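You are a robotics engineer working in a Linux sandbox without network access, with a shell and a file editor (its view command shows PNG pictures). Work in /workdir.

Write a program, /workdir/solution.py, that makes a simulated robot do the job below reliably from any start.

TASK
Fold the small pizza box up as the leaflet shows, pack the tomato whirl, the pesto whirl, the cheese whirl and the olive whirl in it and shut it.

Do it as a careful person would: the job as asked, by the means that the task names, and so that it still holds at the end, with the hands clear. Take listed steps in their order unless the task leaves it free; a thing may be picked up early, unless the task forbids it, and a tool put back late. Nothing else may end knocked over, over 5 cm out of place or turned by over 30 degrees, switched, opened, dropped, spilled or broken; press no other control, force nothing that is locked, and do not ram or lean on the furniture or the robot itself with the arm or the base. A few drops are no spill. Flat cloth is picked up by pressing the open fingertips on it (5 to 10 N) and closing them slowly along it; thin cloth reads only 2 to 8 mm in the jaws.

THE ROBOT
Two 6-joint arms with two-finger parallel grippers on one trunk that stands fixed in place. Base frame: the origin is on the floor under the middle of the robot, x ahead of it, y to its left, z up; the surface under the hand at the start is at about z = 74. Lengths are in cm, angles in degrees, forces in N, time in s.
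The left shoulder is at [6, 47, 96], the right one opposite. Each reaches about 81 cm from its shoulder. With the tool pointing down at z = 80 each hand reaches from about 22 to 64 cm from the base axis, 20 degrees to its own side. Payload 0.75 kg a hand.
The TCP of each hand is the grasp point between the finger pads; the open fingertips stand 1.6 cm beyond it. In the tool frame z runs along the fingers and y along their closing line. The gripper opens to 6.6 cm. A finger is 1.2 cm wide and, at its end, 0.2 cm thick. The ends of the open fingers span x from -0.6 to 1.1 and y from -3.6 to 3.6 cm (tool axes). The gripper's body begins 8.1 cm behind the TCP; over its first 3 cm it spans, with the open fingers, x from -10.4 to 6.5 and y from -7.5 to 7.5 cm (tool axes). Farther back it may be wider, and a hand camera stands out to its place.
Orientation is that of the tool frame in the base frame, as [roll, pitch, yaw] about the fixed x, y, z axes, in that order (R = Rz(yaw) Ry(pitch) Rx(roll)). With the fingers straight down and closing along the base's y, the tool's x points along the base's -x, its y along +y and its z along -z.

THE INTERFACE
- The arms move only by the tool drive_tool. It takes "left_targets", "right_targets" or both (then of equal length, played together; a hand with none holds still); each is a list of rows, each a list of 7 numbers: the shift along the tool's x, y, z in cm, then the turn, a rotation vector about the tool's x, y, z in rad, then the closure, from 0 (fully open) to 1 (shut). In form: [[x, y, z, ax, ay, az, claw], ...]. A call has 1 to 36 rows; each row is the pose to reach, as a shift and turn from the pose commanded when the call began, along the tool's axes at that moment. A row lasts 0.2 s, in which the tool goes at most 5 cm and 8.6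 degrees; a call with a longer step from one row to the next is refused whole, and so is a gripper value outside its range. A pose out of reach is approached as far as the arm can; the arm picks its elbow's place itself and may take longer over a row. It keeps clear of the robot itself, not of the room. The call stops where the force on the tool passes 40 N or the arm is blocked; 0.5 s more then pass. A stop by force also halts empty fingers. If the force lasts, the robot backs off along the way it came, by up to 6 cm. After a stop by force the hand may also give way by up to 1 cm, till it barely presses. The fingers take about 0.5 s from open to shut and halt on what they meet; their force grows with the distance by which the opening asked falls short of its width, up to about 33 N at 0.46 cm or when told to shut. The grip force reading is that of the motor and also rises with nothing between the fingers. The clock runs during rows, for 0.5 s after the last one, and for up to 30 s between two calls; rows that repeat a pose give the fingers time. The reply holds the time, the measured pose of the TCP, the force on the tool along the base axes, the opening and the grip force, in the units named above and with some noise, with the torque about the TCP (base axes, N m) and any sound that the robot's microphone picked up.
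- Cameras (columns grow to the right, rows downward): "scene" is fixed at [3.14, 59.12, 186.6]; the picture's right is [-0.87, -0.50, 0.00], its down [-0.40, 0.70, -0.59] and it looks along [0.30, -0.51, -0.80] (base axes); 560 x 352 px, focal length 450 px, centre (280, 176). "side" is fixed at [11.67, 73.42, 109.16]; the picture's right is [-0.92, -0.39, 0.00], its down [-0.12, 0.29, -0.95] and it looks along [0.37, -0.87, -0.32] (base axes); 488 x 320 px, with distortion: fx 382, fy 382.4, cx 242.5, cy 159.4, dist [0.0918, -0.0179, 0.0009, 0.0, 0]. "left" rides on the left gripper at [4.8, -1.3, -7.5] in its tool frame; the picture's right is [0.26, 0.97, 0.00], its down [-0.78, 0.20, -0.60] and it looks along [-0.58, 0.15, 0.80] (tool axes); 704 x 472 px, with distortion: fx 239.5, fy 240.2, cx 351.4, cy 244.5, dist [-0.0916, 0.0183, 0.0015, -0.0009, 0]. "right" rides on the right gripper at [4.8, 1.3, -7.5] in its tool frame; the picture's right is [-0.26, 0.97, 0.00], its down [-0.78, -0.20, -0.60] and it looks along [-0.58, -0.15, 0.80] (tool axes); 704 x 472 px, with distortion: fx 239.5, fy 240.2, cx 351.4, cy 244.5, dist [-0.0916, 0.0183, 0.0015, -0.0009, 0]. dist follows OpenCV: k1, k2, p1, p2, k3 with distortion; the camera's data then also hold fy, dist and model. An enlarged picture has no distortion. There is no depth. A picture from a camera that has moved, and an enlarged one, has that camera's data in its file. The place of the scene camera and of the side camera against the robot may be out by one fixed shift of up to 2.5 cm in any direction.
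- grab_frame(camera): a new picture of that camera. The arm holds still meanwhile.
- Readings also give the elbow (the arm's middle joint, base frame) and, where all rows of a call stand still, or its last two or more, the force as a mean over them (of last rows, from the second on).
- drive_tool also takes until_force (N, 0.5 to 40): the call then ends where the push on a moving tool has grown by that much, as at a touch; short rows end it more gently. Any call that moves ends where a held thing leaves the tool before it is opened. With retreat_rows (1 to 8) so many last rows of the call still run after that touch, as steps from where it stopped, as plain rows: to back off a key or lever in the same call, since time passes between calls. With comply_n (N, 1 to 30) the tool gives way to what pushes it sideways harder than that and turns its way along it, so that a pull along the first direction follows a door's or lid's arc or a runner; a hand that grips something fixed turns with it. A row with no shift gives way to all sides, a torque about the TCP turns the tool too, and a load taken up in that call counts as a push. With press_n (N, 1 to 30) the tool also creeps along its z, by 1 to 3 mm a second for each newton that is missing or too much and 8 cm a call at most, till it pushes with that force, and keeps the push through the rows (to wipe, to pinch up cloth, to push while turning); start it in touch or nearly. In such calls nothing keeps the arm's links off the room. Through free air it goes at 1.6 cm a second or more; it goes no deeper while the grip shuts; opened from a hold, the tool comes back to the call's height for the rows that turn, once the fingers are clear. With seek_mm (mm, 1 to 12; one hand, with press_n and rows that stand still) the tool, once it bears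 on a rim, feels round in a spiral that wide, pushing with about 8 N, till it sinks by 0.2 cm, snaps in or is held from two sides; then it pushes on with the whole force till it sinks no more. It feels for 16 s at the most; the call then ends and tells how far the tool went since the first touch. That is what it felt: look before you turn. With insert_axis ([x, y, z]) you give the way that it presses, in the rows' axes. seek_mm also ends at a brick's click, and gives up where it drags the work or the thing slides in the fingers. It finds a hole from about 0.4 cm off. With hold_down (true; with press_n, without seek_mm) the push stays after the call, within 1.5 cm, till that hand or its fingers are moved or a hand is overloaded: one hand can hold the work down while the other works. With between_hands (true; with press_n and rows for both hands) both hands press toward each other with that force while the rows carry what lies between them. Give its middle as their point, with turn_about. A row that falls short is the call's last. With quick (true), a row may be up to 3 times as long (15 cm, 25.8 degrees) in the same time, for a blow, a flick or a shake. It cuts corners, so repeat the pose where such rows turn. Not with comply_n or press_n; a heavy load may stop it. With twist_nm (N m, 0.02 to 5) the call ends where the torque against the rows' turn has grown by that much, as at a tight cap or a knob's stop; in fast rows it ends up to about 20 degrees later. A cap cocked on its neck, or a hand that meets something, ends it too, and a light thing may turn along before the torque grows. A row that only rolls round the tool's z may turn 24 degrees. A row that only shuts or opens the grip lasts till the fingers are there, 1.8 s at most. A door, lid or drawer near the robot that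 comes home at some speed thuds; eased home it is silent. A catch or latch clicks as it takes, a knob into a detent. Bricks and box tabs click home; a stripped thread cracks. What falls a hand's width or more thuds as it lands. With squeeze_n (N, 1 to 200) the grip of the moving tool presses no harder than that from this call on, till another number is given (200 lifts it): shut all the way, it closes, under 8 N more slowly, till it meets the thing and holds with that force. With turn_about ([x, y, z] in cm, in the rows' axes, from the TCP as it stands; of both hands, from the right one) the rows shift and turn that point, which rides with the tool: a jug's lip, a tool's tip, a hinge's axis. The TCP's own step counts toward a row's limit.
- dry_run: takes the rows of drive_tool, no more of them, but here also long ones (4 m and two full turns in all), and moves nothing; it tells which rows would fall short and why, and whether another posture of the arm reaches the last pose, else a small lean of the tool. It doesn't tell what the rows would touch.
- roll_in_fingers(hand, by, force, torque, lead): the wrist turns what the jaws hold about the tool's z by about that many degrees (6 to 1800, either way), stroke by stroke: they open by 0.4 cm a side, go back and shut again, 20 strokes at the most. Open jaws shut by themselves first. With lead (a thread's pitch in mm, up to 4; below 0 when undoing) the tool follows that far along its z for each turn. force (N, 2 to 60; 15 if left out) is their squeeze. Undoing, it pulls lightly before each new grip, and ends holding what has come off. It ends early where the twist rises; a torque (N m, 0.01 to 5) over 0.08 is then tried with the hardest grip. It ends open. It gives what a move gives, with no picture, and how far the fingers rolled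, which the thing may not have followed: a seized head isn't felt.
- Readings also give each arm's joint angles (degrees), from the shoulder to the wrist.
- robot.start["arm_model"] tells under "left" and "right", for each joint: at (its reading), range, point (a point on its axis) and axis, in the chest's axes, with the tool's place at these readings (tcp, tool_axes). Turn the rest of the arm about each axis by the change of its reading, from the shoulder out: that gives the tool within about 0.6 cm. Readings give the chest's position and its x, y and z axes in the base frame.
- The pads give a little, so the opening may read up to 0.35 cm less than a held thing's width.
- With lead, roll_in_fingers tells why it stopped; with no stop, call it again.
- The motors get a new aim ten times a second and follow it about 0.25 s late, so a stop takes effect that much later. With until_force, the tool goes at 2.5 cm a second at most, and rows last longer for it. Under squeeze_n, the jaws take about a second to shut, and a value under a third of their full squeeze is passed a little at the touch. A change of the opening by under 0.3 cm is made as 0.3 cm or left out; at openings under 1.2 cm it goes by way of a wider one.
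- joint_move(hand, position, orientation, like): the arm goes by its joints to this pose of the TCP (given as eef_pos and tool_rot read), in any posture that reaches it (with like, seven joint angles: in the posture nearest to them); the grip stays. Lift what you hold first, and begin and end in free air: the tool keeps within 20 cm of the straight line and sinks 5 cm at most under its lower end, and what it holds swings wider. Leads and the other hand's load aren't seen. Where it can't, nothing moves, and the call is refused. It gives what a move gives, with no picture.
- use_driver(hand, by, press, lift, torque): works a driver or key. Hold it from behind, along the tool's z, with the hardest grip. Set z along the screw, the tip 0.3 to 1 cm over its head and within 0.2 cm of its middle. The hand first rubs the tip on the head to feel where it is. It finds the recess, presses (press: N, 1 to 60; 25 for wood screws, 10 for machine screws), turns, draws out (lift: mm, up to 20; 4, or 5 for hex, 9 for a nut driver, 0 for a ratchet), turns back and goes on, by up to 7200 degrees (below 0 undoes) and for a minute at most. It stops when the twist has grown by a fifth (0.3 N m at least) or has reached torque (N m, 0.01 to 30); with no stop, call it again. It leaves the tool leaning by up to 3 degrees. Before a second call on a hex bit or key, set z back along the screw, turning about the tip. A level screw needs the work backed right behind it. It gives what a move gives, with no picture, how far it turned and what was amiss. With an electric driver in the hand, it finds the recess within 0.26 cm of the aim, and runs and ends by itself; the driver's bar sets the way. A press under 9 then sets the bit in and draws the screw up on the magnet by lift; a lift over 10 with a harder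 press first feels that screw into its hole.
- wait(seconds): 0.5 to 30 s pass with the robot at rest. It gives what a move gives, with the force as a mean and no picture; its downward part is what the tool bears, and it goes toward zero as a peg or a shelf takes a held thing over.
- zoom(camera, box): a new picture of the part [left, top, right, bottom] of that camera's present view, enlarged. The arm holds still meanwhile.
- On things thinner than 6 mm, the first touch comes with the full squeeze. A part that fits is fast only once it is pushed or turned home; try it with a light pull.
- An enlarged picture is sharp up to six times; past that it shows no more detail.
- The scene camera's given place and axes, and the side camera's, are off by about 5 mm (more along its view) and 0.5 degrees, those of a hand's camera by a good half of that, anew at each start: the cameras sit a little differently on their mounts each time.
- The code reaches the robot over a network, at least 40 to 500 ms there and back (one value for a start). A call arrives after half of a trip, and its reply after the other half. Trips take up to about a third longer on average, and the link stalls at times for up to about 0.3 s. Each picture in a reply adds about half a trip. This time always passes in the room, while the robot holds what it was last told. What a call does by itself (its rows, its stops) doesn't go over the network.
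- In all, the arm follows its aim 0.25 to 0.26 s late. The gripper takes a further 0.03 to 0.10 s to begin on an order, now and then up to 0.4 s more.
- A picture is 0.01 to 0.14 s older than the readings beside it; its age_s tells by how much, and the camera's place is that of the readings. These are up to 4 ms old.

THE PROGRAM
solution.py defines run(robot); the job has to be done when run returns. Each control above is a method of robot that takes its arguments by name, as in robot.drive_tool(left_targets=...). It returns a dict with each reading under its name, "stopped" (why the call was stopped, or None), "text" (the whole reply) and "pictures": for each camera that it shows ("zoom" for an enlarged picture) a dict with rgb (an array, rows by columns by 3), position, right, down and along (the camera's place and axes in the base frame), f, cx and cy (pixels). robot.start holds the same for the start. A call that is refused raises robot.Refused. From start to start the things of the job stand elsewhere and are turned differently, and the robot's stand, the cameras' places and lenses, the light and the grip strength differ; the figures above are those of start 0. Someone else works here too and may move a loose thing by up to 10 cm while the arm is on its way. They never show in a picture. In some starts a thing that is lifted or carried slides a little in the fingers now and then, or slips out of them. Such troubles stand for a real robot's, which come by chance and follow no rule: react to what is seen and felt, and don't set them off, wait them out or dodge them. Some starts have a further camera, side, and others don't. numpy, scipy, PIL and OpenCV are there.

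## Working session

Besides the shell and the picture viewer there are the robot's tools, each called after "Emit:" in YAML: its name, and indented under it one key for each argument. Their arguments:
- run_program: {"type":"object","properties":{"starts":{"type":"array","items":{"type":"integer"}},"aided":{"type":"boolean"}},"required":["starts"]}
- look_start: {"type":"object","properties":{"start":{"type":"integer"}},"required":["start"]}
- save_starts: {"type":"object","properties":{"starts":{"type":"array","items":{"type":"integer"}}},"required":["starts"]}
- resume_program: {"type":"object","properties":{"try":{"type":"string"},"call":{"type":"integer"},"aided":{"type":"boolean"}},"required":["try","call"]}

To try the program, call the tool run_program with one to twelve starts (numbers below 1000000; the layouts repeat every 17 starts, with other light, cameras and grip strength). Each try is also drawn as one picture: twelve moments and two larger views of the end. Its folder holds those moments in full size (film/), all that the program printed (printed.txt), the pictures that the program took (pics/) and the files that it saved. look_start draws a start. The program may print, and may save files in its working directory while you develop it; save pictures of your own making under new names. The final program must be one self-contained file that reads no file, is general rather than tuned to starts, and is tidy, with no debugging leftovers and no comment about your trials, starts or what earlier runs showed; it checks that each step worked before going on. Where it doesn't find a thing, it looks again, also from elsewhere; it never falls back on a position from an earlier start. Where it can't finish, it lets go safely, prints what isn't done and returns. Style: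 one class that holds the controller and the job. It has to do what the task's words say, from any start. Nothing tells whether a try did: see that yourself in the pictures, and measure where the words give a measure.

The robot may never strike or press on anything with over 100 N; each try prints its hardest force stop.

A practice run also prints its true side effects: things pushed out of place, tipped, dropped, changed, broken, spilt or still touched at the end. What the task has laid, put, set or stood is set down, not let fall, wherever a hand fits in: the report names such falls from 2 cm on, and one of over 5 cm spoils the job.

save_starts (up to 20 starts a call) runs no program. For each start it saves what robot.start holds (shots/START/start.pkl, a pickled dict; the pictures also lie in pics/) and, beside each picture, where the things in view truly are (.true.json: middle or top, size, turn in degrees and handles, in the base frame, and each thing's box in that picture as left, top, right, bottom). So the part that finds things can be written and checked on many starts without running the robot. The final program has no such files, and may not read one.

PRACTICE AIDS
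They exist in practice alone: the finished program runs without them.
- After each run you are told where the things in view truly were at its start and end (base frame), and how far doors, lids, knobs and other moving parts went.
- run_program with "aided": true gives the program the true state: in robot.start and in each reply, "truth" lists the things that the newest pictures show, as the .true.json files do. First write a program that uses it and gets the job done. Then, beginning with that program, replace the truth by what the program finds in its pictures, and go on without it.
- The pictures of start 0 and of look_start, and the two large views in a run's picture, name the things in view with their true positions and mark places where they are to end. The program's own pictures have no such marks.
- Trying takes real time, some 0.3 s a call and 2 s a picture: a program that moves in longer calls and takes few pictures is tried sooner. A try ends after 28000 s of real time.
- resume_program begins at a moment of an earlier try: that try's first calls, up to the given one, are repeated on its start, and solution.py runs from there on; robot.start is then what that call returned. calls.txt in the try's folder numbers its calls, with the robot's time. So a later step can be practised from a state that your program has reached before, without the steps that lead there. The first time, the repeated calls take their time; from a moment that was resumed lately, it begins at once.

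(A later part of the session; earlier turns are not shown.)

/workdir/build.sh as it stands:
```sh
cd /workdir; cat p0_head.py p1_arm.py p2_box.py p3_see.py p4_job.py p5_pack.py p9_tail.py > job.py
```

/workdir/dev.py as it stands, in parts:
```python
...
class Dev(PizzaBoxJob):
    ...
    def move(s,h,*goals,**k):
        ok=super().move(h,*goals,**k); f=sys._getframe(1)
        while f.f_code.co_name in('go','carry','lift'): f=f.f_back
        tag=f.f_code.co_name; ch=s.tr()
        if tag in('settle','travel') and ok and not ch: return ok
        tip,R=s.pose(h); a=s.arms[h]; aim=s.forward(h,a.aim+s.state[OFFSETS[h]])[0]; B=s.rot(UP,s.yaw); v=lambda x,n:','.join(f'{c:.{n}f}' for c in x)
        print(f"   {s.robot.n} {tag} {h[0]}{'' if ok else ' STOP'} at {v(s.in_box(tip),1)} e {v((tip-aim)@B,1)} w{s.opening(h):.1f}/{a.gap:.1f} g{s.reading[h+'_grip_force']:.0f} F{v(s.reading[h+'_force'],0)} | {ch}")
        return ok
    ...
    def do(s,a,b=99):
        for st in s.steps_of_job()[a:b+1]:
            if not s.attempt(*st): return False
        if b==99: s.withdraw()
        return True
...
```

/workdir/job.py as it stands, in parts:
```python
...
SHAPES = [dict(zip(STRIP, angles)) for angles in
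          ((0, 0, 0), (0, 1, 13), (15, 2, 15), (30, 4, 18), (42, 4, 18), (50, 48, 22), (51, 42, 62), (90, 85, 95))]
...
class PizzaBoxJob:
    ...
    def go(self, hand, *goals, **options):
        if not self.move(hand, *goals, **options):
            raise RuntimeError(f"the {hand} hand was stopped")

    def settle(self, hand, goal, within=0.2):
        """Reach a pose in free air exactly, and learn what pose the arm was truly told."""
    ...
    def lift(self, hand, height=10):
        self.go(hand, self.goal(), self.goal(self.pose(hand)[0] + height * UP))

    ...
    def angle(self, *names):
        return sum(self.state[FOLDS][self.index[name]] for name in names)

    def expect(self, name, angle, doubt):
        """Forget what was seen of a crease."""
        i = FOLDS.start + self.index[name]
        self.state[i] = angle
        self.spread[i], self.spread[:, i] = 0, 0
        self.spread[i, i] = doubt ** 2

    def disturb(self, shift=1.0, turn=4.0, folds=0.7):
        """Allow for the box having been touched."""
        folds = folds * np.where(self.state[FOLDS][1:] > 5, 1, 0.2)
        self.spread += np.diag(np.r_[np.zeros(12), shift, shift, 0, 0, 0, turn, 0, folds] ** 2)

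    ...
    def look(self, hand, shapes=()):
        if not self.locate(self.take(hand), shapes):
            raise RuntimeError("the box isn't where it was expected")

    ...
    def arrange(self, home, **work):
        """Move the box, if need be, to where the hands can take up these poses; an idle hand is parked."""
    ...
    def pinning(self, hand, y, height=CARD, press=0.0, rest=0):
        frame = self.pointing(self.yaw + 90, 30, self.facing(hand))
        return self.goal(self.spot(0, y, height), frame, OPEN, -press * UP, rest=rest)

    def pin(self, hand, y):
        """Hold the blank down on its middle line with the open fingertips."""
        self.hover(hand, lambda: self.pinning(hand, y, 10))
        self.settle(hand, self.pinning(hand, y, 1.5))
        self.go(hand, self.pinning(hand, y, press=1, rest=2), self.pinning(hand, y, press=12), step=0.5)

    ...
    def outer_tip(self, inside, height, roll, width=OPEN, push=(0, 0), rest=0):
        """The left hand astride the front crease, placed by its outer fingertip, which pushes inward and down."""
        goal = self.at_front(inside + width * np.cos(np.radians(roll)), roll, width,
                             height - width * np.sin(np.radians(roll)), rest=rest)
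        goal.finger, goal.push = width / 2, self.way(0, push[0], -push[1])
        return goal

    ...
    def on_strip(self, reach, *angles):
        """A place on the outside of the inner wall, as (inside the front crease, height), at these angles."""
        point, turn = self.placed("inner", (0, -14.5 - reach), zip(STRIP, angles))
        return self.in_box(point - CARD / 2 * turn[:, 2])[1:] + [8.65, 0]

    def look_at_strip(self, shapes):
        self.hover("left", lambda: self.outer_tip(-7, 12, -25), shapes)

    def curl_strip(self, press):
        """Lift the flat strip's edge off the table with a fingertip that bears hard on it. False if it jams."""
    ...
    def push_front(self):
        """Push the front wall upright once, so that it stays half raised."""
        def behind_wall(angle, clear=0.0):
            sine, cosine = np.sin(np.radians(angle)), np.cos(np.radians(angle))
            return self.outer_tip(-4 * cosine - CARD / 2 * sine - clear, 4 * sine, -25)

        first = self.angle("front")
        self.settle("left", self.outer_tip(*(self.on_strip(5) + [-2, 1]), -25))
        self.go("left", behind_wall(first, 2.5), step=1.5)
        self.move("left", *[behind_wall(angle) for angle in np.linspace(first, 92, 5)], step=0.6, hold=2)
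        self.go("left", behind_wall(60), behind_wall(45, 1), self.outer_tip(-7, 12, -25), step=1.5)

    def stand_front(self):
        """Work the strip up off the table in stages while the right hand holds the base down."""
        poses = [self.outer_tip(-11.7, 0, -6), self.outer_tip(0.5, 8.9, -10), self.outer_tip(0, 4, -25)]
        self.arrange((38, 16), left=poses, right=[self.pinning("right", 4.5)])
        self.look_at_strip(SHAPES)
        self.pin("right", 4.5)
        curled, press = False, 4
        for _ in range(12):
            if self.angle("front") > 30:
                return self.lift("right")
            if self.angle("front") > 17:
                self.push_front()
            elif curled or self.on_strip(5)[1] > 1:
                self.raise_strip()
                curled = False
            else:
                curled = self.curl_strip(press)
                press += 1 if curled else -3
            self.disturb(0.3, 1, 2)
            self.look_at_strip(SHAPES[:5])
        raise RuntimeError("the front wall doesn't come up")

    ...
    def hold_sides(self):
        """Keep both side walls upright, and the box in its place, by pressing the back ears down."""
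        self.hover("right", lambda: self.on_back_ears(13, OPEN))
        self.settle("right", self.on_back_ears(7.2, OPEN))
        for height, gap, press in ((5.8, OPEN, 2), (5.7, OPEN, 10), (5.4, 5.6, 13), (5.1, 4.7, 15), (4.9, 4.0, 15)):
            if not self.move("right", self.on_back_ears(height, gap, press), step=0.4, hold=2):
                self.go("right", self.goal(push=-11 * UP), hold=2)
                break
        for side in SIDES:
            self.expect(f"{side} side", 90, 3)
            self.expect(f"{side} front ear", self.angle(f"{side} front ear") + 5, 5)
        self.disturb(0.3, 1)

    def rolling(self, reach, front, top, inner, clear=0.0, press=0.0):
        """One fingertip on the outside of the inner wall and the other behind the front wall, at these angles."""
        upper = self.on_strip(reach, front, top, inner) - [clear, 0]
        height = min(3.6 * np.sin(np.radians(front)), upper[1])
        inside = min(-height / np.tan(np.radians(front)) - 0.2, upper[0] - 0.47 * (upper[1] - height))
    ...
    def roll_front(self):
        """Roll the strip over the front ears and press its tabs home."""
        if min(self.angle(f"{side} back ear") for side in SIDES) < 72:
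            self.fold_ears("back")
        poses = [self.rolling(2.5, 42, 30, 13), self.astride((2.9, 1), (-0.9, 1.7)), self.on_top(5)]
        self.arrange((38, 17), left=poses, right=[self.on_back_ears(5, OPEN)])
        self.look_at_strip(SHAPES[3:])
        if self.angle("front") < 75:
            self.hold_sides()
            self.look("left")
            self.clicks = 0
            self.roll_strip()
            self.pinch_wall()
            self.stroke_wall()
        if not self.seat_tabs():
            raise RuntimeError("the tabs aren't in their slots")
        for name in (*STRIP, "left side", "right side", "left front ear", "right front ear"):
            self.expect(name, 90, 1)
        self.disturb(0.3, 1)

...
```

Emit:
resume_program:
  try: "103_start223"
  call: 321
  aided: true

```text
start 223: the program crashed; ended at 613 s after 0 calls; force stops 0; side effects: wj box right back ear is still touched; wj box left back ear is still touched; picture: runs/104_start223/film.png
truly, at the start (base frame, cm): small pizza box middle [53.0, 21.6, 74.1], turned 158.0 degrees; tomato whirl middle [44.3, -30.4, 75.5], turned -121.0 degrees; small pizza box inside top [52.9, 21.5, 74.3], turned 158.0 degrees; pesto whirl middle [39.8, -37.8, 75.5], turned -51.0 degrees; cheese whirl middle [51.6, -34.8, 75.5], turned 19.0 degrees; olive whirl middle [47.2, -42.2, 75.5], turned 89.0 degrees; small pizza box right lid wing middle [35.5, 4.8, 74.1], turned to 0.0 degrees (shut 90.0, open 0.0); small pizza box lid middle [44.6, 1.4, 74.1], turned to 0.0 degrees (shut 90.0, open 0.0); small pizza box lid flap middle [40.7, -8.1, 74.1], turned to 0.0 degrees (shut 90.0, open 0.0); small pizza box right back ear middle [38.8, 15.4, 74.1], turned to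 0.0 degrees (shut 90.0, open 0.0); small baking tray middle [45.7, -36.3, 74.5], turned -121.0 degrees; small pizza box back wall middle [48.7, 11.3, 74.1], turned to -0.0 degrees (shut 90.0, open 0.0); small pizza box left lid wing middle [53.4, -2.6, 74.1], turned to 0.0 degrees (shut 90.0, open 0.0); small pizza box left back ear middle [58.6, 7.2, 74.1], turned to 0.0 degrees (shut 90.0, open 0.0); small pizza box right side middle [43.1, 25.7, 74.1], turned to -0.0 degrees (shut 90.0, open 0.0); small pizza box left side middle [62.9, 17.5, 74.1], turned to -0.0 degrees (shut 90.0, open 0.0)
truly, at the end (base frame, cm): small pizza box middle [37.6, 20.8, 74.2], turned -180.0 degrees; tomato whirl middle [44.3, -30.4, 75.5], turned -121.0 degrees; small pizza box inside top [37.6, 20.6, 74.3], turned -180.0 degrees; pesto whirl middle [39.8, -37.8, 75.5], turned -51.0 degrees; cheese whirl middle [51.6, -34.8, 75.5], turned 19.0 degrees; olive whirl middle [47.2, -42.2, 75.5], turned 89.0 degrees; small pizza box left back ear middle [43.0, 11.8, 76.6], turned to 77.4 degrees (shut 90.0, open 0.0); small pizza box right back ear middle [32.3, 11.9, 76.7], turned to 78.7 degrees (shut 90.0, open 0.0); small pizza box back wall middle [37.7, 9.5, 74.1], turned to 0.4 degrees (shut 90.0, open 0.0); small pizza box left side middle [45.7, 20.8, 76.8], turned to 90.9 degrees (shut 90.0, open 0.0); small pizza box right side middle [29.5, 20.7, 76.8], turned to 90.2 degrees (shut 90.0, open 0.0); small pizza box inner wall middle [37.5, 37.4, 76.4], turned to 16.4 degrees (shut 90.0, open 0.0); small pizza box left front ear middle [42.8, 29.6, 76.7], turned to 80.7 degrees (shut 90.0, open 0.0); small pizza box wall top middle [37.5, 34.8, 75.1], turned to 2.8 degrees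 (shut 90.0, open 0.0); small pizza box right front ear middle [32.3, 29.6, 76.8], turned to 80.0 degrees (shut 90.0, open 0.0); small pizza box front wall middle [37.5, 32.0, 74.6], turned to 8.8 degrees (shut 90.0, open 0.0)
truly, parts that move: small pizza box right lid wing turns from 90 (shut) to 0 (open) degrees: 0 at the start, 0 to 0.2 on the way, 0.2 at the end; small pizza box lid turns from 90 (shut) to 0 (open) degrees: 0 at the start, 0 to 0.9 on the way, 0 at the end; small pizza box lid flap turns from 90 (shut) to 0 (open) degrees: 0 at the start, 0 to 0.1 on the way, 0.1 at the end; small pizza box right back ear turns from 90 (shut) to 0 (open) degrees: 0 at the start, -5.4 to 150.7 on the way, 78.7 at the end; small pizza box back wall turns from 90 (shut) to 0 (open) degrees: -0 at the start, -0.5 to 1.8 on the way, 0.4 at the end; small pizza box left lid wing turns from 90 (shut) to 0 (open) degrees: 0 at the start, 0 to 0.3 on the way, 0.3 at the end; small pizza box left back ear turns from 90 (shut) to 0 (open) degrees: 0 at the start, -15.7 to 152.8 on the way, 77.4 at the end; small pizza box right side turns from 90 (shut) to 0 (open) degrees: -0 at the start, -0 to 136.6 on the way, 90.2 at the end
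Traceback (most recent call last):
  File "solution.py", line 5, in run
    show(robot.start)
    ~~~~^^^^^^^^^^^^^
  File "solution.py", line 3, in show
    print(' '.join(f"{t['name'].replace('small pizza box','').strip() or 'box'}={t.get('now', t['centre'])}" for t in o.get('truth',[]) if 'pizza' in t['name']))
          ~~~~~~~~^^^^^^^^^^^^^^^^^^^^^^^^^^^^^^^^^^^^^^^^^^^^^^^^^^^^^^^^^^^^^^^^^^^^^^^^^^^^^^^^^^^^^^^^^^^^^^^^^^^^^^^^^^^^^^^^^^^^^^^^^^^^^^^^^^^^^^^^^^^^^^
  File "solution.py", line 3, in <genexpr>
    print(' '.join(f"{t['name'].replace('small pizza box','').strip() or 'box'}={t.get('now', t['centre'])}" for t in o.get('truth',[]) if 'pizza' in t['name']))
                                                                                              ~^^^^^^^^^^
KeyError: 'centre'
```

```bash
cd /workdir && cat > solution.py <<'E'
def run(robot):
    robot.grab_frame(camera='left')
E
grep -l push_front runs/*/log.txt | tail -20 | tr '\n' ' '; echo; grep -h -A1 "push_front" runs/08[2-9]*/log.txt runs/09*/log.txt | cut -c1-150 | head -30
for d in runs/100_start* runs/097_start* runs/091_start* runs/086_start*; do python3 - "$d" <<'E'
import sys,re
L=open(sys.argv[1]+'/log.txt').read().split('\n')
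i4=[i for i,l in enumerate(L) if l.startswith('== 4')]
if not i4: sys.exit()
S=dict(re.findall(r'\b(fr|rfe|lfe|rs|ls)=([-\d]+)',L[i4[0]])); a=dict(S)
for l in L[i4[0]+1:]:
    if 'roll_strip' in l or l.startswith('== 5'): break
    if '|' in l and 'look' not in l: S.update(re.findall(r'\b(fr|rfe|lfe|rs|ls)=([-\d]+)',l.split('|')[-1]))
f=lambda s:'%s %s %s'%(s.get('fr'),s.get('rfe'),s.get('lfe'))
print(sys.argv[1][5:].replace('_start','/'),f(a),'>',f(S),end='; ')
E
done
```

```text
runs/068_start7/log.txt runs/072_start1/log.txt runs/074_start0/log.txt runs/074_start12/log.txt runs/074_start13/log.txt runs/074_start2/log.txt runs/074_start6/log.txt runs/082_start10/log.txt runs/082_start5/log.txt 
   211 push_front l at -0.1,-11.6,3.6 e -0.1,-0.0,-0.0 w6.6/6.6 g0 F-8,3,4 | 
   212 push_front l at -0.0,-6.0,5.4 e -0.0,-0.3,0.0 w6.6/6.6 g1 F-7,9,6 | fr=89 lfe=89 rfe=89
   213 push_front l at -0.1,-12.6,13.6 e -0.1,0.1,0.2 w6.6/6.6 g0 F-1,-1,-7 | fr=43 lfe=81 rfe=84
 215 look l ok 49/107 [19, 19, 21, 46, 49] box 37.0,16.0,180 e(0.2,-0.3,-1) fr=41/43 to=4/2 in=17/17
--
   235 push_front l at 0.1,-11.6,3.6 e 0.1,0.0,-0.0 w6.6/6.6 g0 F-9,5,6 | 
   236 push_front l at 0.0,-5.9,5.4 e 0.0,-0.2,-0.0 w6.6/6.6 g1 F-9,10,5 | rfe=90 fr=90 ls=74 lfe=90
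   237 push_front l at -0.0,-12.5,13.6 e -0.0,0.1,0.2 w6.6/6.6 g0 F-1,-1,-9 | rfe=82 fr=43 lfe=81
   238 settle l at -0.1,-12.6,13.7 e -0.1,0.1,0.3 w6.6/6.6 g0 F-1,-1,-10 | @=37.3,14.7,180
100/100 35 81 80 > 32 87 85; 100/118 35 81 81 > 31 89 88; 100/119 37 82 81 > 31 88 88; 100/120 35 85 82 > 31 89 88; 100/121 33 80 80 > 31 88 82; 100/122 35 81 80 > 33 88 84; 100/123 33 80 79 > 27 88 87; 100/124 32 81 79 > 26 88 84; 100/125 33 79 80 > 29 88 88; 100/126 35 82 80 > 33 88 83; 100/127 36 82 81 > 33 87 88; 100/151 37 81 79 > 32 88 88; 097/100 35 81 80 > 28 88 86; 097/110 36 80 79 > 31 88 83; 097/111 32 81 81 > 18 88 84; 097/112 34 83 79 > 29 83 88; 097/113 33 81 79 > 24 87 79; 097/114 31 79 79 > 22 80 87; 097/115 34 79 79 > 28 88 88; 097/116 34 80 79 > 28 88 84; 097/117 33 81 81 > 33 88 81; 091/28 35 80 79 > 31 88 82; 091/33 34 80 79 > 26 88 88; 091/34 33 82 82 > 29 88 88; 091/35 35 81 79 > 33 81 88; 091/36 33 80 79 > 14 85 83; 091/39 31 80 79 > 26 88 88; 091/42 36 82 82 > 33 88 88; 091/44 35 80 79 > 28 88 88; 091/46 35 82 80 > 31 88 87; 091/47 33 81 80 > 26 88 87; 091/48 33 80 81 > 29 89 88; 091/49 33 79 81 > 28 88 85; 086/12 36 81 80 > 32 88 88; 086/13 33 82 79 > 31 88 86; 086/2 37 83 81 > 34 88 87; 086/37 36 82 80 > 31 88 88; 086/38 34 82 79 > 28 87 84; 086/40 35 81 80 > 33 88 82; 086/41 35 82 85 > 35 88 85; 086/42 36 82 81 > 33 88 87; 086/43 35 83 80 > 30 87 88; 086/45 34 80 80 > 28 88 80; 086/5 37 84 82 > 35 88 88; 086/50 33 81 80 > 28 87 88; 
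```

```bash
cd /workdir && cat ed.py; grep -n "def stand_front" p*.py; sed -n 943,955p job.py; python3 - <<'E'
import re
p='/workdir/p4_job.py'; s=open(p).read()
def sub(a,b):
    global s
    assert s.count(a)==1,(s.count(a),a)
    s=s.replace(a,b)
sub('''        """Push the front wall upright once, so that it stays half raised."""''','''        """Push the front wall upright once, so that it stays steep enough for the ears to slide on it."""''')
sub('''        curled, press = False, 4
        for _ in range(12):
            if self.angle("front") > 30:
                return self.lift("right")
            if self.angle("front") > 17:
                self.push_front()
''','''        curled, press, enough = False, 4, 44
        for _ in range(14):
            if self.angle("front") > enough:
                return self.lift("right")
            if self.angle("front") > 17:
                self.push_front()
                enough -= 6
''')
sub('''            self.expect(f"{side} front ear", self.angle(f"{side} front ear") + 5, 5)
        self.disturb(0.3, 1)
''','''            self.expect(f"{side} front ear", self.angle(f"{side} front ear") + 5, 5)
        self.expect("front", self.angle("front") - 3, 10)
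        self.disturb(0.3, 1)
        self.look("left")
        if self.angle("front") < 20:
            raise RuntimeError("the ears press the front wall down")
''')
sub('''            self.hold_sides()
            self.look("left")
''','''            self.hold_sides()
''')
sub('''        """Roll the strip over the front ears and press its tabs home."""
''','''        """Roll the strip over the front ears and press its tabs home."""
        if self.angle("front") < 33:
            self.stand_front()
''')
sub("self.look_at_strip(SHAPES[3:])","self.look_at_strip(SHAPES[2:])")
open(p,'w').write(s)
E
grep -n "SHAPES\[3:\]" p*.py
```

```text
def sub(f,a,b,n=1):
    f='/workdir/'+f; s=open(f).read(); assert s.count(a)>=1,(f,a); assert n==0 or s.count(a)==n,(f,a,s.count(a)); open(f,'w').write(s.replace(a,b))
def swap(f,start,end,new):
    f='/workdir/'+f; s=open(f).read(); i=s.index(start); j=s.index(end,i+1); open(f,'w').write(s[:i]+new+s[j:])
p4_job.py:424:    def stand_front(self):
    def pinning(self, hand, y, height=CARD, press=0.0, rest=0):
        frame = self.pointing(self.yaw + 90, 30, self.facing(hand))
        return self.goal(self.spot(0, y, height), frame, OPEN, -press * UP, rest=rest)

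    def pin(self, hand, y):
        """Hold the blank down on its middle line with the open fingertips."""
        self.hover(hand, lambda: self.pinning(hand, y, 10))
        self.settle(hand, self.pinning(hand, y, 1.5))
        self.go(hand, self.pinning(hand, y, press=1, rest=2), self.pinning(hand, y, press=12), step=0.5)

    # ------------------------------------------------------------------ sides, wings and flap

    @staticmethod
p5_pack.py:196:                ("roll the front wall in", self.roll_front, both("side") + both("back ear"), SHAPES[3:]),
```

```bash
cd /workdir && sed -i 's/both("side") + both("back ear"), SHAPES\[3:\])/both("side") + both("back ear"), SHAPES[2:])/' p5_pack.py && grep -n "hold_sides" p*.py; sh build.sh; python3 -c "import dev" && cat > solution.py <<'E'
import sys
sys.path.insert(0,'/workdir')
from dev import *
class Low(Dev):
    """Leaves the front wall low once, to try the way back."""
    first=True
    def stand_front(s):
        if not s.first: return super().stand_front()
        if s.angle('front')>17: 
            s.first=False; return
        poses = [s.outer_tip(-11.7, 0, -6), s.outer_tip(0.5, 8.9, -10), s.outer_tip(0, 4, -25)]
        s.arrange((38, 16), left=poses, right=[s.pinning("right", 4.5)])
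        s.look_at_strip(SHAPES); s.pin("right", 4.5)
        for k in range(5):
            s.curl_strip(4+k); s.disturb(.3,1,2); s.look_at_strip(SHAPES[:5])
            if s.on_strip(5)[1]>1: break
        inside, height = s.on_strip(5); low = max(height - 1.5, 0.35 * height)
        s.settle("left", s.outer_tip(inside - 1.2, height + 1, -10))
        path = [(inside - 1.2, low), (inside + 0.7, low), (-9.7, 1.6), (-9.2, 2.8), (-8.1, 4.9), (-6.4, 6.8), (-4.2, 8.2), (-1.2, 8.9)]
        s.move("left", *[s.outer_tip(*point, -10) for point in path], step=0.6)
        s.go("left", s.outer_tip(-4, 9.5, -10), s.outer_tip(-8, 10, -10), s.outer_tip(-9, 14, -10))
        s.disturb(.3,1,2); s.look_at_strip(SHAPES[:5]); s.lift('right')
    def roll_front(s):
        if s.first:
            s.first=False; keep=s.stand_front; s.stand_front=lambda:None
            try: return super().roll_front()
            finally: del s.stand_front
        return super().roll_front()
@guard
def run(robot):
    low=int(robot.start['left_eef_pos'][0]*100)%3==0
    d=(Low if low else Dev)(robot); print('LOW',low)
    d.do(0,5)
E
```

```text
p4_job.py:453:    def hold_sides(self):
p4_job.py:542:            self.hold_sides()
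```

Emit:
run_program:
  starts: [223,36,111,113,114,124,39,47,123,134]
  aided: true

```text
start 223: the program ran to its end; ended at 680 s after 361 calls; force stops 1, the hardest at 40 N; side effects: none; picture: runs/105_start223/film.png
truly, at the start (base frame, cm): small pizza box middle [53.0, 21.6, 74.1], turned 158.0 degrees; tomato whirl middle [44.3, -30.4, 75.5], turned -121.0 degrees; small pizza box inside top [52.9, 21.5, 74.3], turned 158.0 degrees; pesto whirl middle [39.8, -37.8, 75.5], turned -51.0 degrees; cheese whirl middle [51.6, -34.8, 75.5], turned 19.0 degrees; olive whirl middle [47.2, -42.2, 75.5], turned 89.0 degrees; small pizza box right lid wing middle [35.5, 4.8, 74.1], turned to 0.0 degrees (shut 90.0, open 0.0); small pizza box lid middle [44.6, 1.4, 74.1], turned to 0.0 degrees (shut 90.0, open 0.0); small pizza box lid flap middle [40.7, -8.1, 74.1], turned to 0.0 degrees (shut 90.0, open 0.0); small pizza box right back ear middle [38.8, 15.4, 74.1], turned to 0.0 degrees (shut 90.0, open 0.0); small baking tray middle [45.7, -36.3, 74.5], turned -121.0 degrees; small pizza box back wall middle [48.7, 11.3, 74.1], turned to -0.0 degrees (shut 90.0, open 0.0); small pizza box left lid wing middle [53.4, -2.6, 74.1], turned to 0.0 degrees (shut 90.0, open 0.0); small pizza box left back ear middle [58.6, 7.2, 74.1], turned to 0.0 degrees (shut 90.0, open 0.0); small pizza box right side middle [43.1, 25.7, 74.1], turned to -0.0 degrees (shut 90.0, open 0.0); small pizza box left side middle [62.9, 17.5, 74.1], turned to -0.0 degrees (shut 90.0, open 0.0)
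truly, at the end (base frame, cm): small pizza box middle [37.6, 21.8, 74.1], turned 179.0 degrees; tomato whirl middle [44.3, -30.4, 75.5], turned -121.0 degrees; small pizza box inside top [37.6, 21.6, 74.3], turned 179.0 degrees; pesto whirl middle [39.8, -37.8, 75.5], turned -51.0 degrees; cheese whirl middle [51.6, -34.8, 75.5], turned 19.0 degrees; olive whirl middle [47.2, -42.2, 75.5], turned 89.0 degrees; small pizza box wall top middle [37.7, 30.1, 79.3], turned to 90.0 degrees (shut 90.0, open 0.0); small pizza box inner wall middle [37.7, 29.7, 76.7], turned to 89.2 degrees (shut 90.0, open 0.0); small pizza box front wall middle [37.7, 30.5, 76.7], turned to 89.4 degrees (shut 90.0, open 0.0); small pizza box left back ear middle [42.8, 13.1, 76.7], turned to 82.9 degrees (shut 90.0, open 0.0); small pizza box right back ear middle [32.1, 13.1, 76.7], turned to 80.8 degrees (shut 90.0, open 0.0); small pizza box left front ear middle [42.9, 30.1, 76.7], turned to 89.6 degrees (shut 90.0, open 0.0); small pizza box right front ear middle [32.4, 30.2, 76.7], turned to 89.6 degrees (shut 90.0, open 0.0); small pizza box left side middle [45.8, 21.7, 76.7], turned to 89.3 degrees (shut 90.0, open 0.0); small pizza box right side middle [29.4, 21.9, 76.7], turned to 89.3 degrees (shut 90.0, open 0.0); small pizza box back wall middle [37.5, 10.6, 74.1], turned to 0.0 degrees (shut 90.0, open 0.0)
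truly, parts that move: small pizza box right lid wing turns from 90 (shut) to 0 (open) degrees: 0 at the start, 0 to 0.2 on the way, 0.2 at the end; small pizza box lid turns from 90 (shut) to 0 (open) degrees: 0 at the start, 0 to 0.1 on the way, 0 at the end; small pizza box lid flap turns from 90 (shut) to 0 (open) degrees: 0 at the start, 0 to 0.1 on the way, 0.1 at the end; small pizza box right back ear turns from 90 (shut) to 0 (open) degrees: 0 at the start, -10.5 to 151 on the way, 80.8 at the end; small pizza box back wall turns from 90 (shut) to 0 (open) degrees: -0 at the start, -0.3 to 1.8 on the way, 0 at the end; small pizza box left lid wing turns from 90 (shut) to 0 (open) degrees: 0 at the start, 0 to 0.2 on the way, 0.2 at the end; small pizza box left back ear turns from 90 (shut) to 0 (open) degrees: 0 at the start, -16.1 to 152.6 on the way, 82.9 at the end; small pizza box right side turns from 90 (shut) to 0 (open) degrees: -0 at the start, -0 to 140.2 on the way, 89.3 at the end

start 36: the program ran to its end; ended at 621 s after 332 calls; force stops 1, the hardest at 40 N; side effects: none; picture: runs/105_start36/film.png
truly, at the start (base frame, cm): small pizza box middle [53.0, 21.6, 74.1], turned 158.0 degrees; tomato whirl middle [44.3, -30.4, 75.5], turned -121.0 degrees; small pizza box inside top [52.9, 21.5, 74.3], turned 158.0 degrees; pesto whirl middle [39.8, -37.8, 75.5], turned -51.0 degrees; cheese whirl middle [51.6, -34.8, 75.5], turned 19.0 degrees; olive whirl middle [47.2, -42.2, 75.5], turned 89.0 degrees; small pizza box right lid wing middle [35.5, 4.8, 74.1], turned to 0.0 degrees (shut 90.0, open 0.0); small pizza box lid middle [44.6, 1.4, 74.1], turned to 0.0 degrees (shut 90.0, open 0.0); small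 pizza box lid flap middle [40.7, -8.1, 74.1], turned to 0.0 degrees (shut 90.0, open 0.0); small pizza box right back ear middle [38.8, 15.4, 74.1], turned to 0.0 degrees (shut 90.0, open 0.0); small baking tray middle [45.7, -36.3, 74.5], turned -121.0 degrees; small pizza box back wall middle [48.7, 11.3, 74.1], turned to -0.0 degrees (shut 90.0, open 0.0); small pizza box left lid wing middle [53.4, -2.6, 74.1], turned to 0.0 degrees (shut 90.0, open 0.0); small pizza box left back ear middle [58.6, 7.2, 74.1], turned to 0.0 degrees (shut 90.0, open 0.0); small pizza box right side middle [43.1, 25.7, 74.1], turned to -0.0 degrees (shut 90.0, open 0.0); small pizza box left side middle [62.9, 17.5, 74.1], turned to -0.0 degrees (shut 90.0, open 0.0)
truly, at the end (base frame, cm): small pizza box middle [37.7, 21.1, 74.2], turned 180.0 degrees; tomato whirl middle [44.3, -30.4, 75.5], turned -121.0 degrees; small pizza box inside top [37.7, 20.9, 74.3], turned 180.0 degrees; pesto whirl middle [39.8, -37.8, 75.5], turned -51.0 degrees; cheese whirl middle [51.6, -34.8, 75.5], turned 19.0 degrees; olive whirl middle [47.2, -42.2, 75.5], turned 89.0 degrees; small pizza box wall top middle [37.7, 29.5, 79.3], turned to 90.2 degrees (shut 90.0, open 0.0); small pizza box inner wall middle [37.7, 29.1, 76.7], turned to 89.0 degrees (shut 90.0, open 0.0); small pizza box front wall middle [37.7, 29.8, 76.7], turned to 89.4 degrees (shut 90.0, open 0.0); small pizza box left back ear middle [43.0, 12.3, 76.7], turned to 80.8 degrees (shut 90.0, open 0.0); small pizza box right back ear middle [32.2, 12.2, 76.7], turned to 77.5 degrees (shut 90.0, open 0.0); small pizza box left front ear middle [43.0, 29.4, 76.7], turned to 89.6 degrees (shut 90.0, open 0.0); small pizza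 box right front ear middle [32.5, 29.5, 76.7], turned to 89.6 degrees (shut 90.0, open 0.0); small pizza box left side middle [45.9, 21.1, 76.7], turned to 89.2 degrees (shut 90.0, open 0.0); small pizza box right side middle [29.5, 21.1, 76.7], turned to 89.2 degrees (shut 90.0, open 0.0); small pizza box back wall middle [37.6, 9.9, 74.2], turned to -0.1 degrees (shut 90.0, open 0.0)
truly, parts that move: small pizza box right lid wing turns from 90 (shut) to 0 (open) degrees: 0 at the start, 0 to 0.2 on the way, 0.2 at the end; small pizza box lid turns from 90 (shut) to 0 (open) degrees: 0 at the start, 0 to 1 on the way, 0 at the end; small pizza box lid flap turns from 90 (shut) to 0 (open) degrees: 0 at the start, 0 to 0.1 on the way, 0.1 at the end; small pizza box right back ear turns from 90 (shut) to 0 (open) degrees: 0 at the start, -9.2 to 151.5 on the way, 77.5 at the end; small pizza box back wall turns from 90 (shut) to 0 (open) degrees: -0 at the start, -0.5 to 1.6 on the way, -0.1 at the end; small pizza box left lid wing turns from 90 (shut) to 0 (open) degrees: 0 at the start, 0 to 0.3 on the way, 0.3 at the end; small pizza box left back ear turns from 90 (shut) to 0 (open) degrees: 0 at the start, -9.6 to 153.1 on the way, 80.8 at the end; small pizza box right side turns from 90 (shut) to 0 (open) degrees: -0 at the start, -0 to 139.6 on the way, 89.2 at the end

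start 111: the program ran to its end; ended at 821 s after 407 calls; force stops 2, the hardest at 40 N; side effects: none; picture: runs/105_start111/film.png
truly, at the start (base frame, cm): small pizza box middle [44.3, 6.6, 74.1], turned -179.0 degrees; tomato whirl middle [32.5, -37.8, 75.5], turned -96.0 degrees; small pizza box inside top [44.3, 6.4, 74.3], turned -179.0 degrees; pesto whirl middle [31.6, -46.3, 75.5], turned -26.0 degrees; cheese whirl middle [41.1, -38.7, 75.5], turned 44.0 degrees; olive whirl middle [40.2, -47.2, 75.5], turned 114.0 degrees; small pizza box right back ear middle [33.8, -4.8, 74.1], turned to 0.0 degrees (shut 90.0, open 0.0); small pizza box right side middle [33.5, 6.4, 74.1], turned to -0.0 degrees (shut 90.0, open 0.0); small pizza box right lid wing middle [35.0, -15.9, 74.1], turned to 0.0 degrees (shut 90.0, open 0.0); small pizza box back wall middle [44.5, -4.6, 74.1], turned to -0.0 degrees (shut 90.0, open 0.0); small pizza box lid middle [44.7, -15.3, 74.1], turned to 0.0 degrees (shut 90.0, open 0.0); small pizza box right front ear middle [33.3, 17.6, 74.1], turned to -0.0 degrees (shut 90.0, open 0.0); small baking tray middle [36.3, -42.5, 74.5], turned -96.0 degrees; small pizza box left back ear middle [55.2, -4.4, 74.1], turned to 0.0 degrees (shut 90.0, open 0.0); small pizza box front wall middle [44.0, 17.8, 74.1], turned to -0.0 degrees (shut 90.0, open 0.0); small pizza box lid flap middle [44.9, -25.6, 74.1], turned to 0.0 degrees (shut 90.0, open 0.0)
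truly, at the end (base frame, cm): small pizza box middle [36.6, 14.3, 74.2], turned 180.0 degrees; tomato whirl middle [32.5, -37.8, 75.5], turned -96.0 degrees; small pizza box inside top [36.6, 14.1, 74.3], turned 180.0 degrees; pesto whirl middle [31.6, -46.3, 75.5], turned -26.0 degrees; cheese whirl middle [41.1, -38.7, 75.5], turned 44.0 degrees; olive whirl middle [40.2, -47.2, 75.5], turned 114.0 degrees; small pizza box wall top middle [36.6, 22.6, 79.3], turned to 89.3 degrees (shut 90.0, open 0.0); small pizza box inner wall middle [36.6, 22.2, 76.7], turned to 89.9 degrees (shut 90.0, open 0.0); small pizza box front wall middle [36.6, 22.9, 76.7], turned to 89.4 degrees (shut 90.0, open 0.0); small pizza box left back ear middle [42.1, 4.7, 76.7], turned to 66.1 degrees (shut 90.0, open 0.0); small pizza box right back ear middle [30.9, 4.8, 76.7], turned to 65.3 degrees (shut 90.0, open 0.0); small pizza box left front ear middle [41.9, 22.6, 76.7], turned to 89.6 degrees (shut 90.0, open 0.0); small pizza box right front ear middle [31.4, 22.6, 76.7], turned to 89.6 degrees (shut 90.0, open 0.0); small pizza box back wall middle [36.5, 3.0, 74.2], turned to -0.1 degrees (shut 90.0, open 0.0); small pizza box right side middle [28.4, 14.3, 76.7], turned to 89.2 degrees (shut 90.0, open 0.0); small pizza box left side middle [44.7, 14.2, 76.7], turned to 89.2 degrees (shut 90.0, open 0.0)
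truly, parts that move: small pizza box right back ear turns from 90 (shut) to 0 (open) degrees: 0 at the start, -3.5 to 150.2 on the way, 65.3 at the end; small pizza box right side turns from 90 (shut) to 0 (open) degrees: -0 at the start, -0 to 136.5 on the way, 89.2 at the end; small pizza box right lid wing turns from 90 (shut) to 0 (open) degrees: 0 at the start, 0 to 0.3 on the way, 0.3 at the end; small pizza box back wall turns from 90 (shut) to 0 (open) degrees: -0 at the start, -1 to 3.7 on the way, -0.1 at the end; small pizza box lid turns from 90 (shut) to 0 (open) degrees: 0 at the start, -0.1 to 1.8 on the way, -0.1 at the end; small pizza box right front ear turns from 90 (shut) to 0 (open) degrees: -0 at the start, -3.5 to 150.8 on the way, 89.6 at the end; small pizza box left back ear turns from 90 (shut) to 0 (open) degrees: 0 at the start, -18.5 to 152.1 on the way, 66.1 at the end; small pizza box front wall turns from 90 (shut) to 0 (open) degrees: -0 at the start, -0.1 to 90.8 on the way, 89.4 at the end

start 113: the program ran to its end; ended at 669 s after 351 calls; force stops 1, the hardest at 40 N; side effects: none; picture: runs/105_start113/film.png
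truly, at the start (base frame, cm): small pizza box middle [49.6, 9.8, 74.1], turned 175.0 degrees; tomato whirl middle [29.5, -34.1, 75.5], turned -92.0 degrees; small pizza box inside top [49.5, 9.6, 74.3], turned 175.0 degrees; pesto whirl middle [29.2, -42.7, 75.5], turned -22.0 degrees; cheese whirl middle [38.1, -34.4, 75.5], turned 48.0 degrees; olive whirl middle [37.8, -43.0, 75.5], turned 118.0 degrees; small pizza box right back ear middle [38.0, -0.5, 74.1], turned to 0.0 degrees (shut 90.0, open 0.0); small pizza box right side middle [38.9, 10.7, 74.1], turned to -0.0 degrees (shut 90.0, open 0.0); small pizza box right lid wing middle [38.0, -11.6, 74.1], turned to 0.0 degrees (shut 90.0, open 0.0); small baking tray middle [33.7, -38.5, 74.5], turned -92.0 degrees; small pizza box back wall middle [48.6, -1.4, 74.1], turned to -0.0 degrees (shut 90.0, open 0.0); small pizza box lid middle [47.7, -12.1, 74.1], turned to 0.0 degrees (shut 90.0, open 0.0); small pizza box right front ear middle [39.8, 21.9, 74.1], turned to -0.0 degrees (shut 90.0, open 0.0); small pizza box lid flap middle [46.9, -22.3, 74.1], turned to 0.0 degrees (shut 90.0, open 0.0); small pizza box front wall middle [50.5, 21.0, 74.1], turned to -0.0 degrees (shut 90.0, open 0.0); small pizza box left back ear middle [59.3, -2.3, 74.1], turned to 0.0 degrees (shut 90.0, open 0.0)
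truly, at the end (base frame, cm): small pizza box middle [36.7, 19.2, 74.1], turned 179.0 degrees; tomato whirl middle [29.5, -34.1, 75.5], turned -92.0 degrees; small pizza box inside top [36.7, 19.0, 74.3], turned 179.0 degrees; pesto whirl middle [29.2, -42.7, 75.5], turned -22.0 degrees; cheese whirl middle [38.1, -34.4, 75.5], turned 48.0 degrees; olive whirl middle [37.8, -43.0, 75.5], turned 118.0 degrees; small pizza box wall top middle [36.8, 27.5, 79.3], turned to 90.0 degrees (shut 90.0, open 0.0); small pizza box inner wall middle [36.8, 27.2, 76.7], turned to 89.2 degrees (shut 90.0, open 0.0); small pizza box front wall middle [36.8, 27.9, 76.7], turned to 89.4 degrees (shut 90.0, open 0.0); small pizza box right back ear middle [31.2, 10.5, 76.7], turned to 80.2 degrees (shut 90.0, open 0.0); small pizza box left back ear middle [41.9, 10.4, 76.7], turned to 81.9 degrees (shut 90.0, open 0.0); small pizza box left front ear middle [42.0, 27.5, 76.7], turned to 89.6 degrees (shut 90.0, open 0.0); small pizza box right front ear middle [31.5, 27.6, 76.7], turned to 89.6 degrees (shut 90.0, open 0.0); small pizza box right side middle [28.5, 19.3, 76.7], turned to 89.3 degrees (shut 90.0, open 0.0); small pizza box back wall middle [36.6, 8.0, 74.1], turned to -0.0 degrees (shut 90.0, open 0.0); small pizza box left side middle [44.9, 19.1, 76.7], turned to 89.3 degrees (shut 90.0, open 0.0)
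truly, parts that move: small pizza box right back ear turns from 90 (shut) to 0 (open) degrees: 0 at the start, -4.9 to 150.4 on the way, 80.2 at the end; small pizza box right side turns from 90 (shut) to 0 (open) degrees: -0 at the start, -0 to 137.4 on the way, 89.3 at the end; small pizza box right lid wing turns from 90 (shut) to 0 (open) degrees: 0 at the start, 0 to 0.3 on the way, 0.3 at the end; small pizza box back wall turns from 90 (shut) to 0 (open) degrees: -0 at the start, -0.6 to 2.1 on the way, -0 at the end; small pizza box lid turns from 90 (shut) to 0 (open) degrees: 0 at the start, 0 to 0.7 on the way, 0 at the end; small pizza box right front ear turns from 90 (shut) to 0 (open) degrees: -0 at the start, -4.9 to 147.8 on the way, 89.6 at the end; small pizza box lid flap turns from 90 (shut) to 0 (open) degrees: 0 at the start, 0 to 0.1 on the way, 0.1 at the end; small pizza box front wall turns from 90 (shut) to 0 (open) degrees: -0 at the start, -0.1 to 90.5 on the way, 89.4 at the end

start 114: the program ran to its end; ended at 736 s after 401 calls; force stops 2, the hardest at 40 N; side effects: none; picture: runs/105_start114/film.png
truly, at the start (base frame, cm): small pizza box middle [49.4, 20.4, 74.1], turned 172.0 degrees; tomato whirl middle [40.5, -30.3, 75.5], turned -88.0 degrees; small pizza box inside top [49.4, 20.2, 74.3], turned 172.0 degrees; pesto whirl middle [40.7, -38.9, 75.5], turned -18.0 degrees; cheese whirl middle [49.1, -30.0, 75.5], turned 52.0 degrees; olive whirl middle [49.3, -38.6, 75.5], turned 122.0 degrees; small pizza box right lid wing middle [36.6, -0.2, 74.1], turned to 0.0 degrees (shut 90.0, open 0.0); small pizza box right back ear middle [37.2, 10.9, 74.1], turned to 0.0 degrees (shut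 90.0, open 0.0); small baking tray middle [44.9, -34.4, 74.5], turned -88.0 degrees; small pizza box lid middle [46.2, -1.3, 74.1], turned to 0.0 degrees (shut 90.0, open 0.0); small pizza box back wall middle [47.8, 9.2, 74.1], turned to -0.0 degrees (shut 90.0, open 0.0); small pizza box right side middle [38.8, 21.9, 74.1], turned to -0.0 degrees (shut 90.0, open 0.0); small pizza box lid flap middle [44.7, -11.5, 74.1], turned to 0.0 degrees (shut 90.0, open 0.0); small pizza box left lid wing middle [55.7, -3.1, 74.1], turned to 0.0 degrees (shut 90.0, open 0.0); small pizza box left back ear middle [58.4, 7.7, 74.1], turned to 0.0 degrees (shut 90.0, open 0.0); small pizza box left side middle [60.0, 18.8, 74.1], turned to -0.0 degrees (shut 90.0, open 0.0)
truly, at the end (base frame, cm): small pizza box middle [36.9, 17.3, 74.2], turned -179.0 degrees; tomato whirl middle [40.5, -30.3, 75.5], turned -88.0 degrees; small pizza box inside top [37.0, 17.2, 74.3], turned -179.0 degrees; pesto whirl middle [40.7, -38.9, 75.5], turned -18.0 degrees; cheese whirl middle [49.1, -30.0, 75.5], turned 52.0 degrees; olive whirl middle [49.3, -38.6, 75.5], turned 122.0 degrees; small pizza box wall top middle [36.8, 25.7, 79.3], turned to 88.9 degrees (shut 90.0, open 0.0); small pizza box inner wall middle [36.8, 25.3, 76.7], turned to 90.3 degrees (shut 90.0, open 0.0); small pizza box front wall middle [36.7, 26.0, 76.7], turned to 89.4 degrees (shut 90.0, open 0.0); small pizza box right back ear middle [31.8, 8.7, 76.7], turned to 86.0 degrees (shut 90.0, open 0.0); small pizza box left back ear middle [42.5, 8.7, 76.7], turned to 82.1 degrees (shut 90.0, open 0.0); small pizza box right front ear middle [31.5, 25.6, 76.7], turned to 89.6 degrees (shut 90.0, open 0.0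); small pizza box left front ear middle [42.0, 25.8, 76.7], turned to 89.6 degrees (shut 90.0, open 0.0); small pizza box right side middle [28.8, 17.1, 76.7], turned to 89.2 degrees (shut 90.0, open 0.0); small pizza box left side middle [45.1, 17.5, 76.7], turned to 89.2 degrees (shut 90.0, open 0.0); small pizza box back wall middle [37.2, 6.1, 74.2], turned to -0.0 degrees (shut 90.0, open 0.0)
truly, parts that move: small pizza box right lid wing turns from 90 (shut) to 0 (open) degrees: 0 at the start, 0 to 0.2 on the way, 0.2 at the end; small pizza box right back ear turns from 90 (shut) to 0 (open) degrees: 0 at the start, -6.9 to 156.1 on the way, 86 at the end; small pizza box lid turns from 90 (shut) to 0 (open) degrees: 0 at the start, 0 to 0.3 on the way, 0 at the end; small pizza box back wall turns from 90 (shut) to 0 (open) degrees: -0 at the start, -0.4 to 0.8 on the way, -0 at the end; small pizza box right side turns from 90 (shut) to 0 (open) degrees: -0 at the start, -0 to 138 on the way, 89.2 at the end; small pizza box lid flap turns from 90 (shut) to 0 (open) degrees: 0 at the start, 0 to 0.1 on the way, 0.1 at the end; small pizza box left lid wing turns from 90 (shut) to 0 (open) degrees: 0 at the start, 0 to 0.3 on the way, 0.3 at the end; small pizza box left back ear turns from 90 (shut) to 0 (open) degrees: 0 at the start, -11.7 to 151.2 on the way, 82.1 at the end

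start 124: the program ran to its end; ended at 638 s after 315 calls; force stops 1, the hardest at 40 N; side effects: none; picture: runs/105_start124/film.png
truly, at the start (base frame, cm): small pizza box middle [44.0, 12.7, 74.1], turned 172.0 degrees; tomato whirl middle [37.1, -33.6, 75.5], turned -115.0 degrees; small pizza box inside top [44.0, 12.5, 74.3], turned 172.0 degrees; pesto whirl middle [33.4, -41.4, 75.5], turned -45.0 degrees; cheese whirl middle [44.9, -37.2, 75.5], turned 25.0 degrees; olive whirl middle [41.2, -45.0, 75.5], turned 95.0 degrees; small baking tray middle [39.2, -39.3, 74.5], turned -115.0 degrees; small pizza box right back ear middle [31.9, 3.1, 74.1], turned to 0.0 degrees (shut 90.0, open 0.0); small pizza box lid flap middle [39.4, -19.2, 74.1], turned to 0.0 degrees (shut 90.0, open 0.0); small pizza box right lid wing middle [31.3, -8.0, 74.1], turned to 0.0 degrees (shut 90.0, open 0.0); small pizza box right side middle [33.4, 14.2, 74.1], turned to -0.0 degrees (shut 90.0, open 0.0); small pizza box back wall middle [42.4, 1.6, 74.1], turned to -0.0 degrees (shut 90.0, open 0.0); small pizza box lid middle [40.9, -9.0, 74.1], turned to 0.0 degrees (shut 90.0, open 0.0); small pizza box right front ear middle [35.1, 25.3, 74.1], turned to -0.0 degrees (shut 90.0, open 0.0); small pizza box left back ear middle [53.0, 0.1, 74.1], turned to 0.0 degrees (shut 90.0, open 0.0); small pizza box left lid wing middle [50.4, -10.7, 74.1], turned to 0.0 degrees (shut 90.0, open 0.0)
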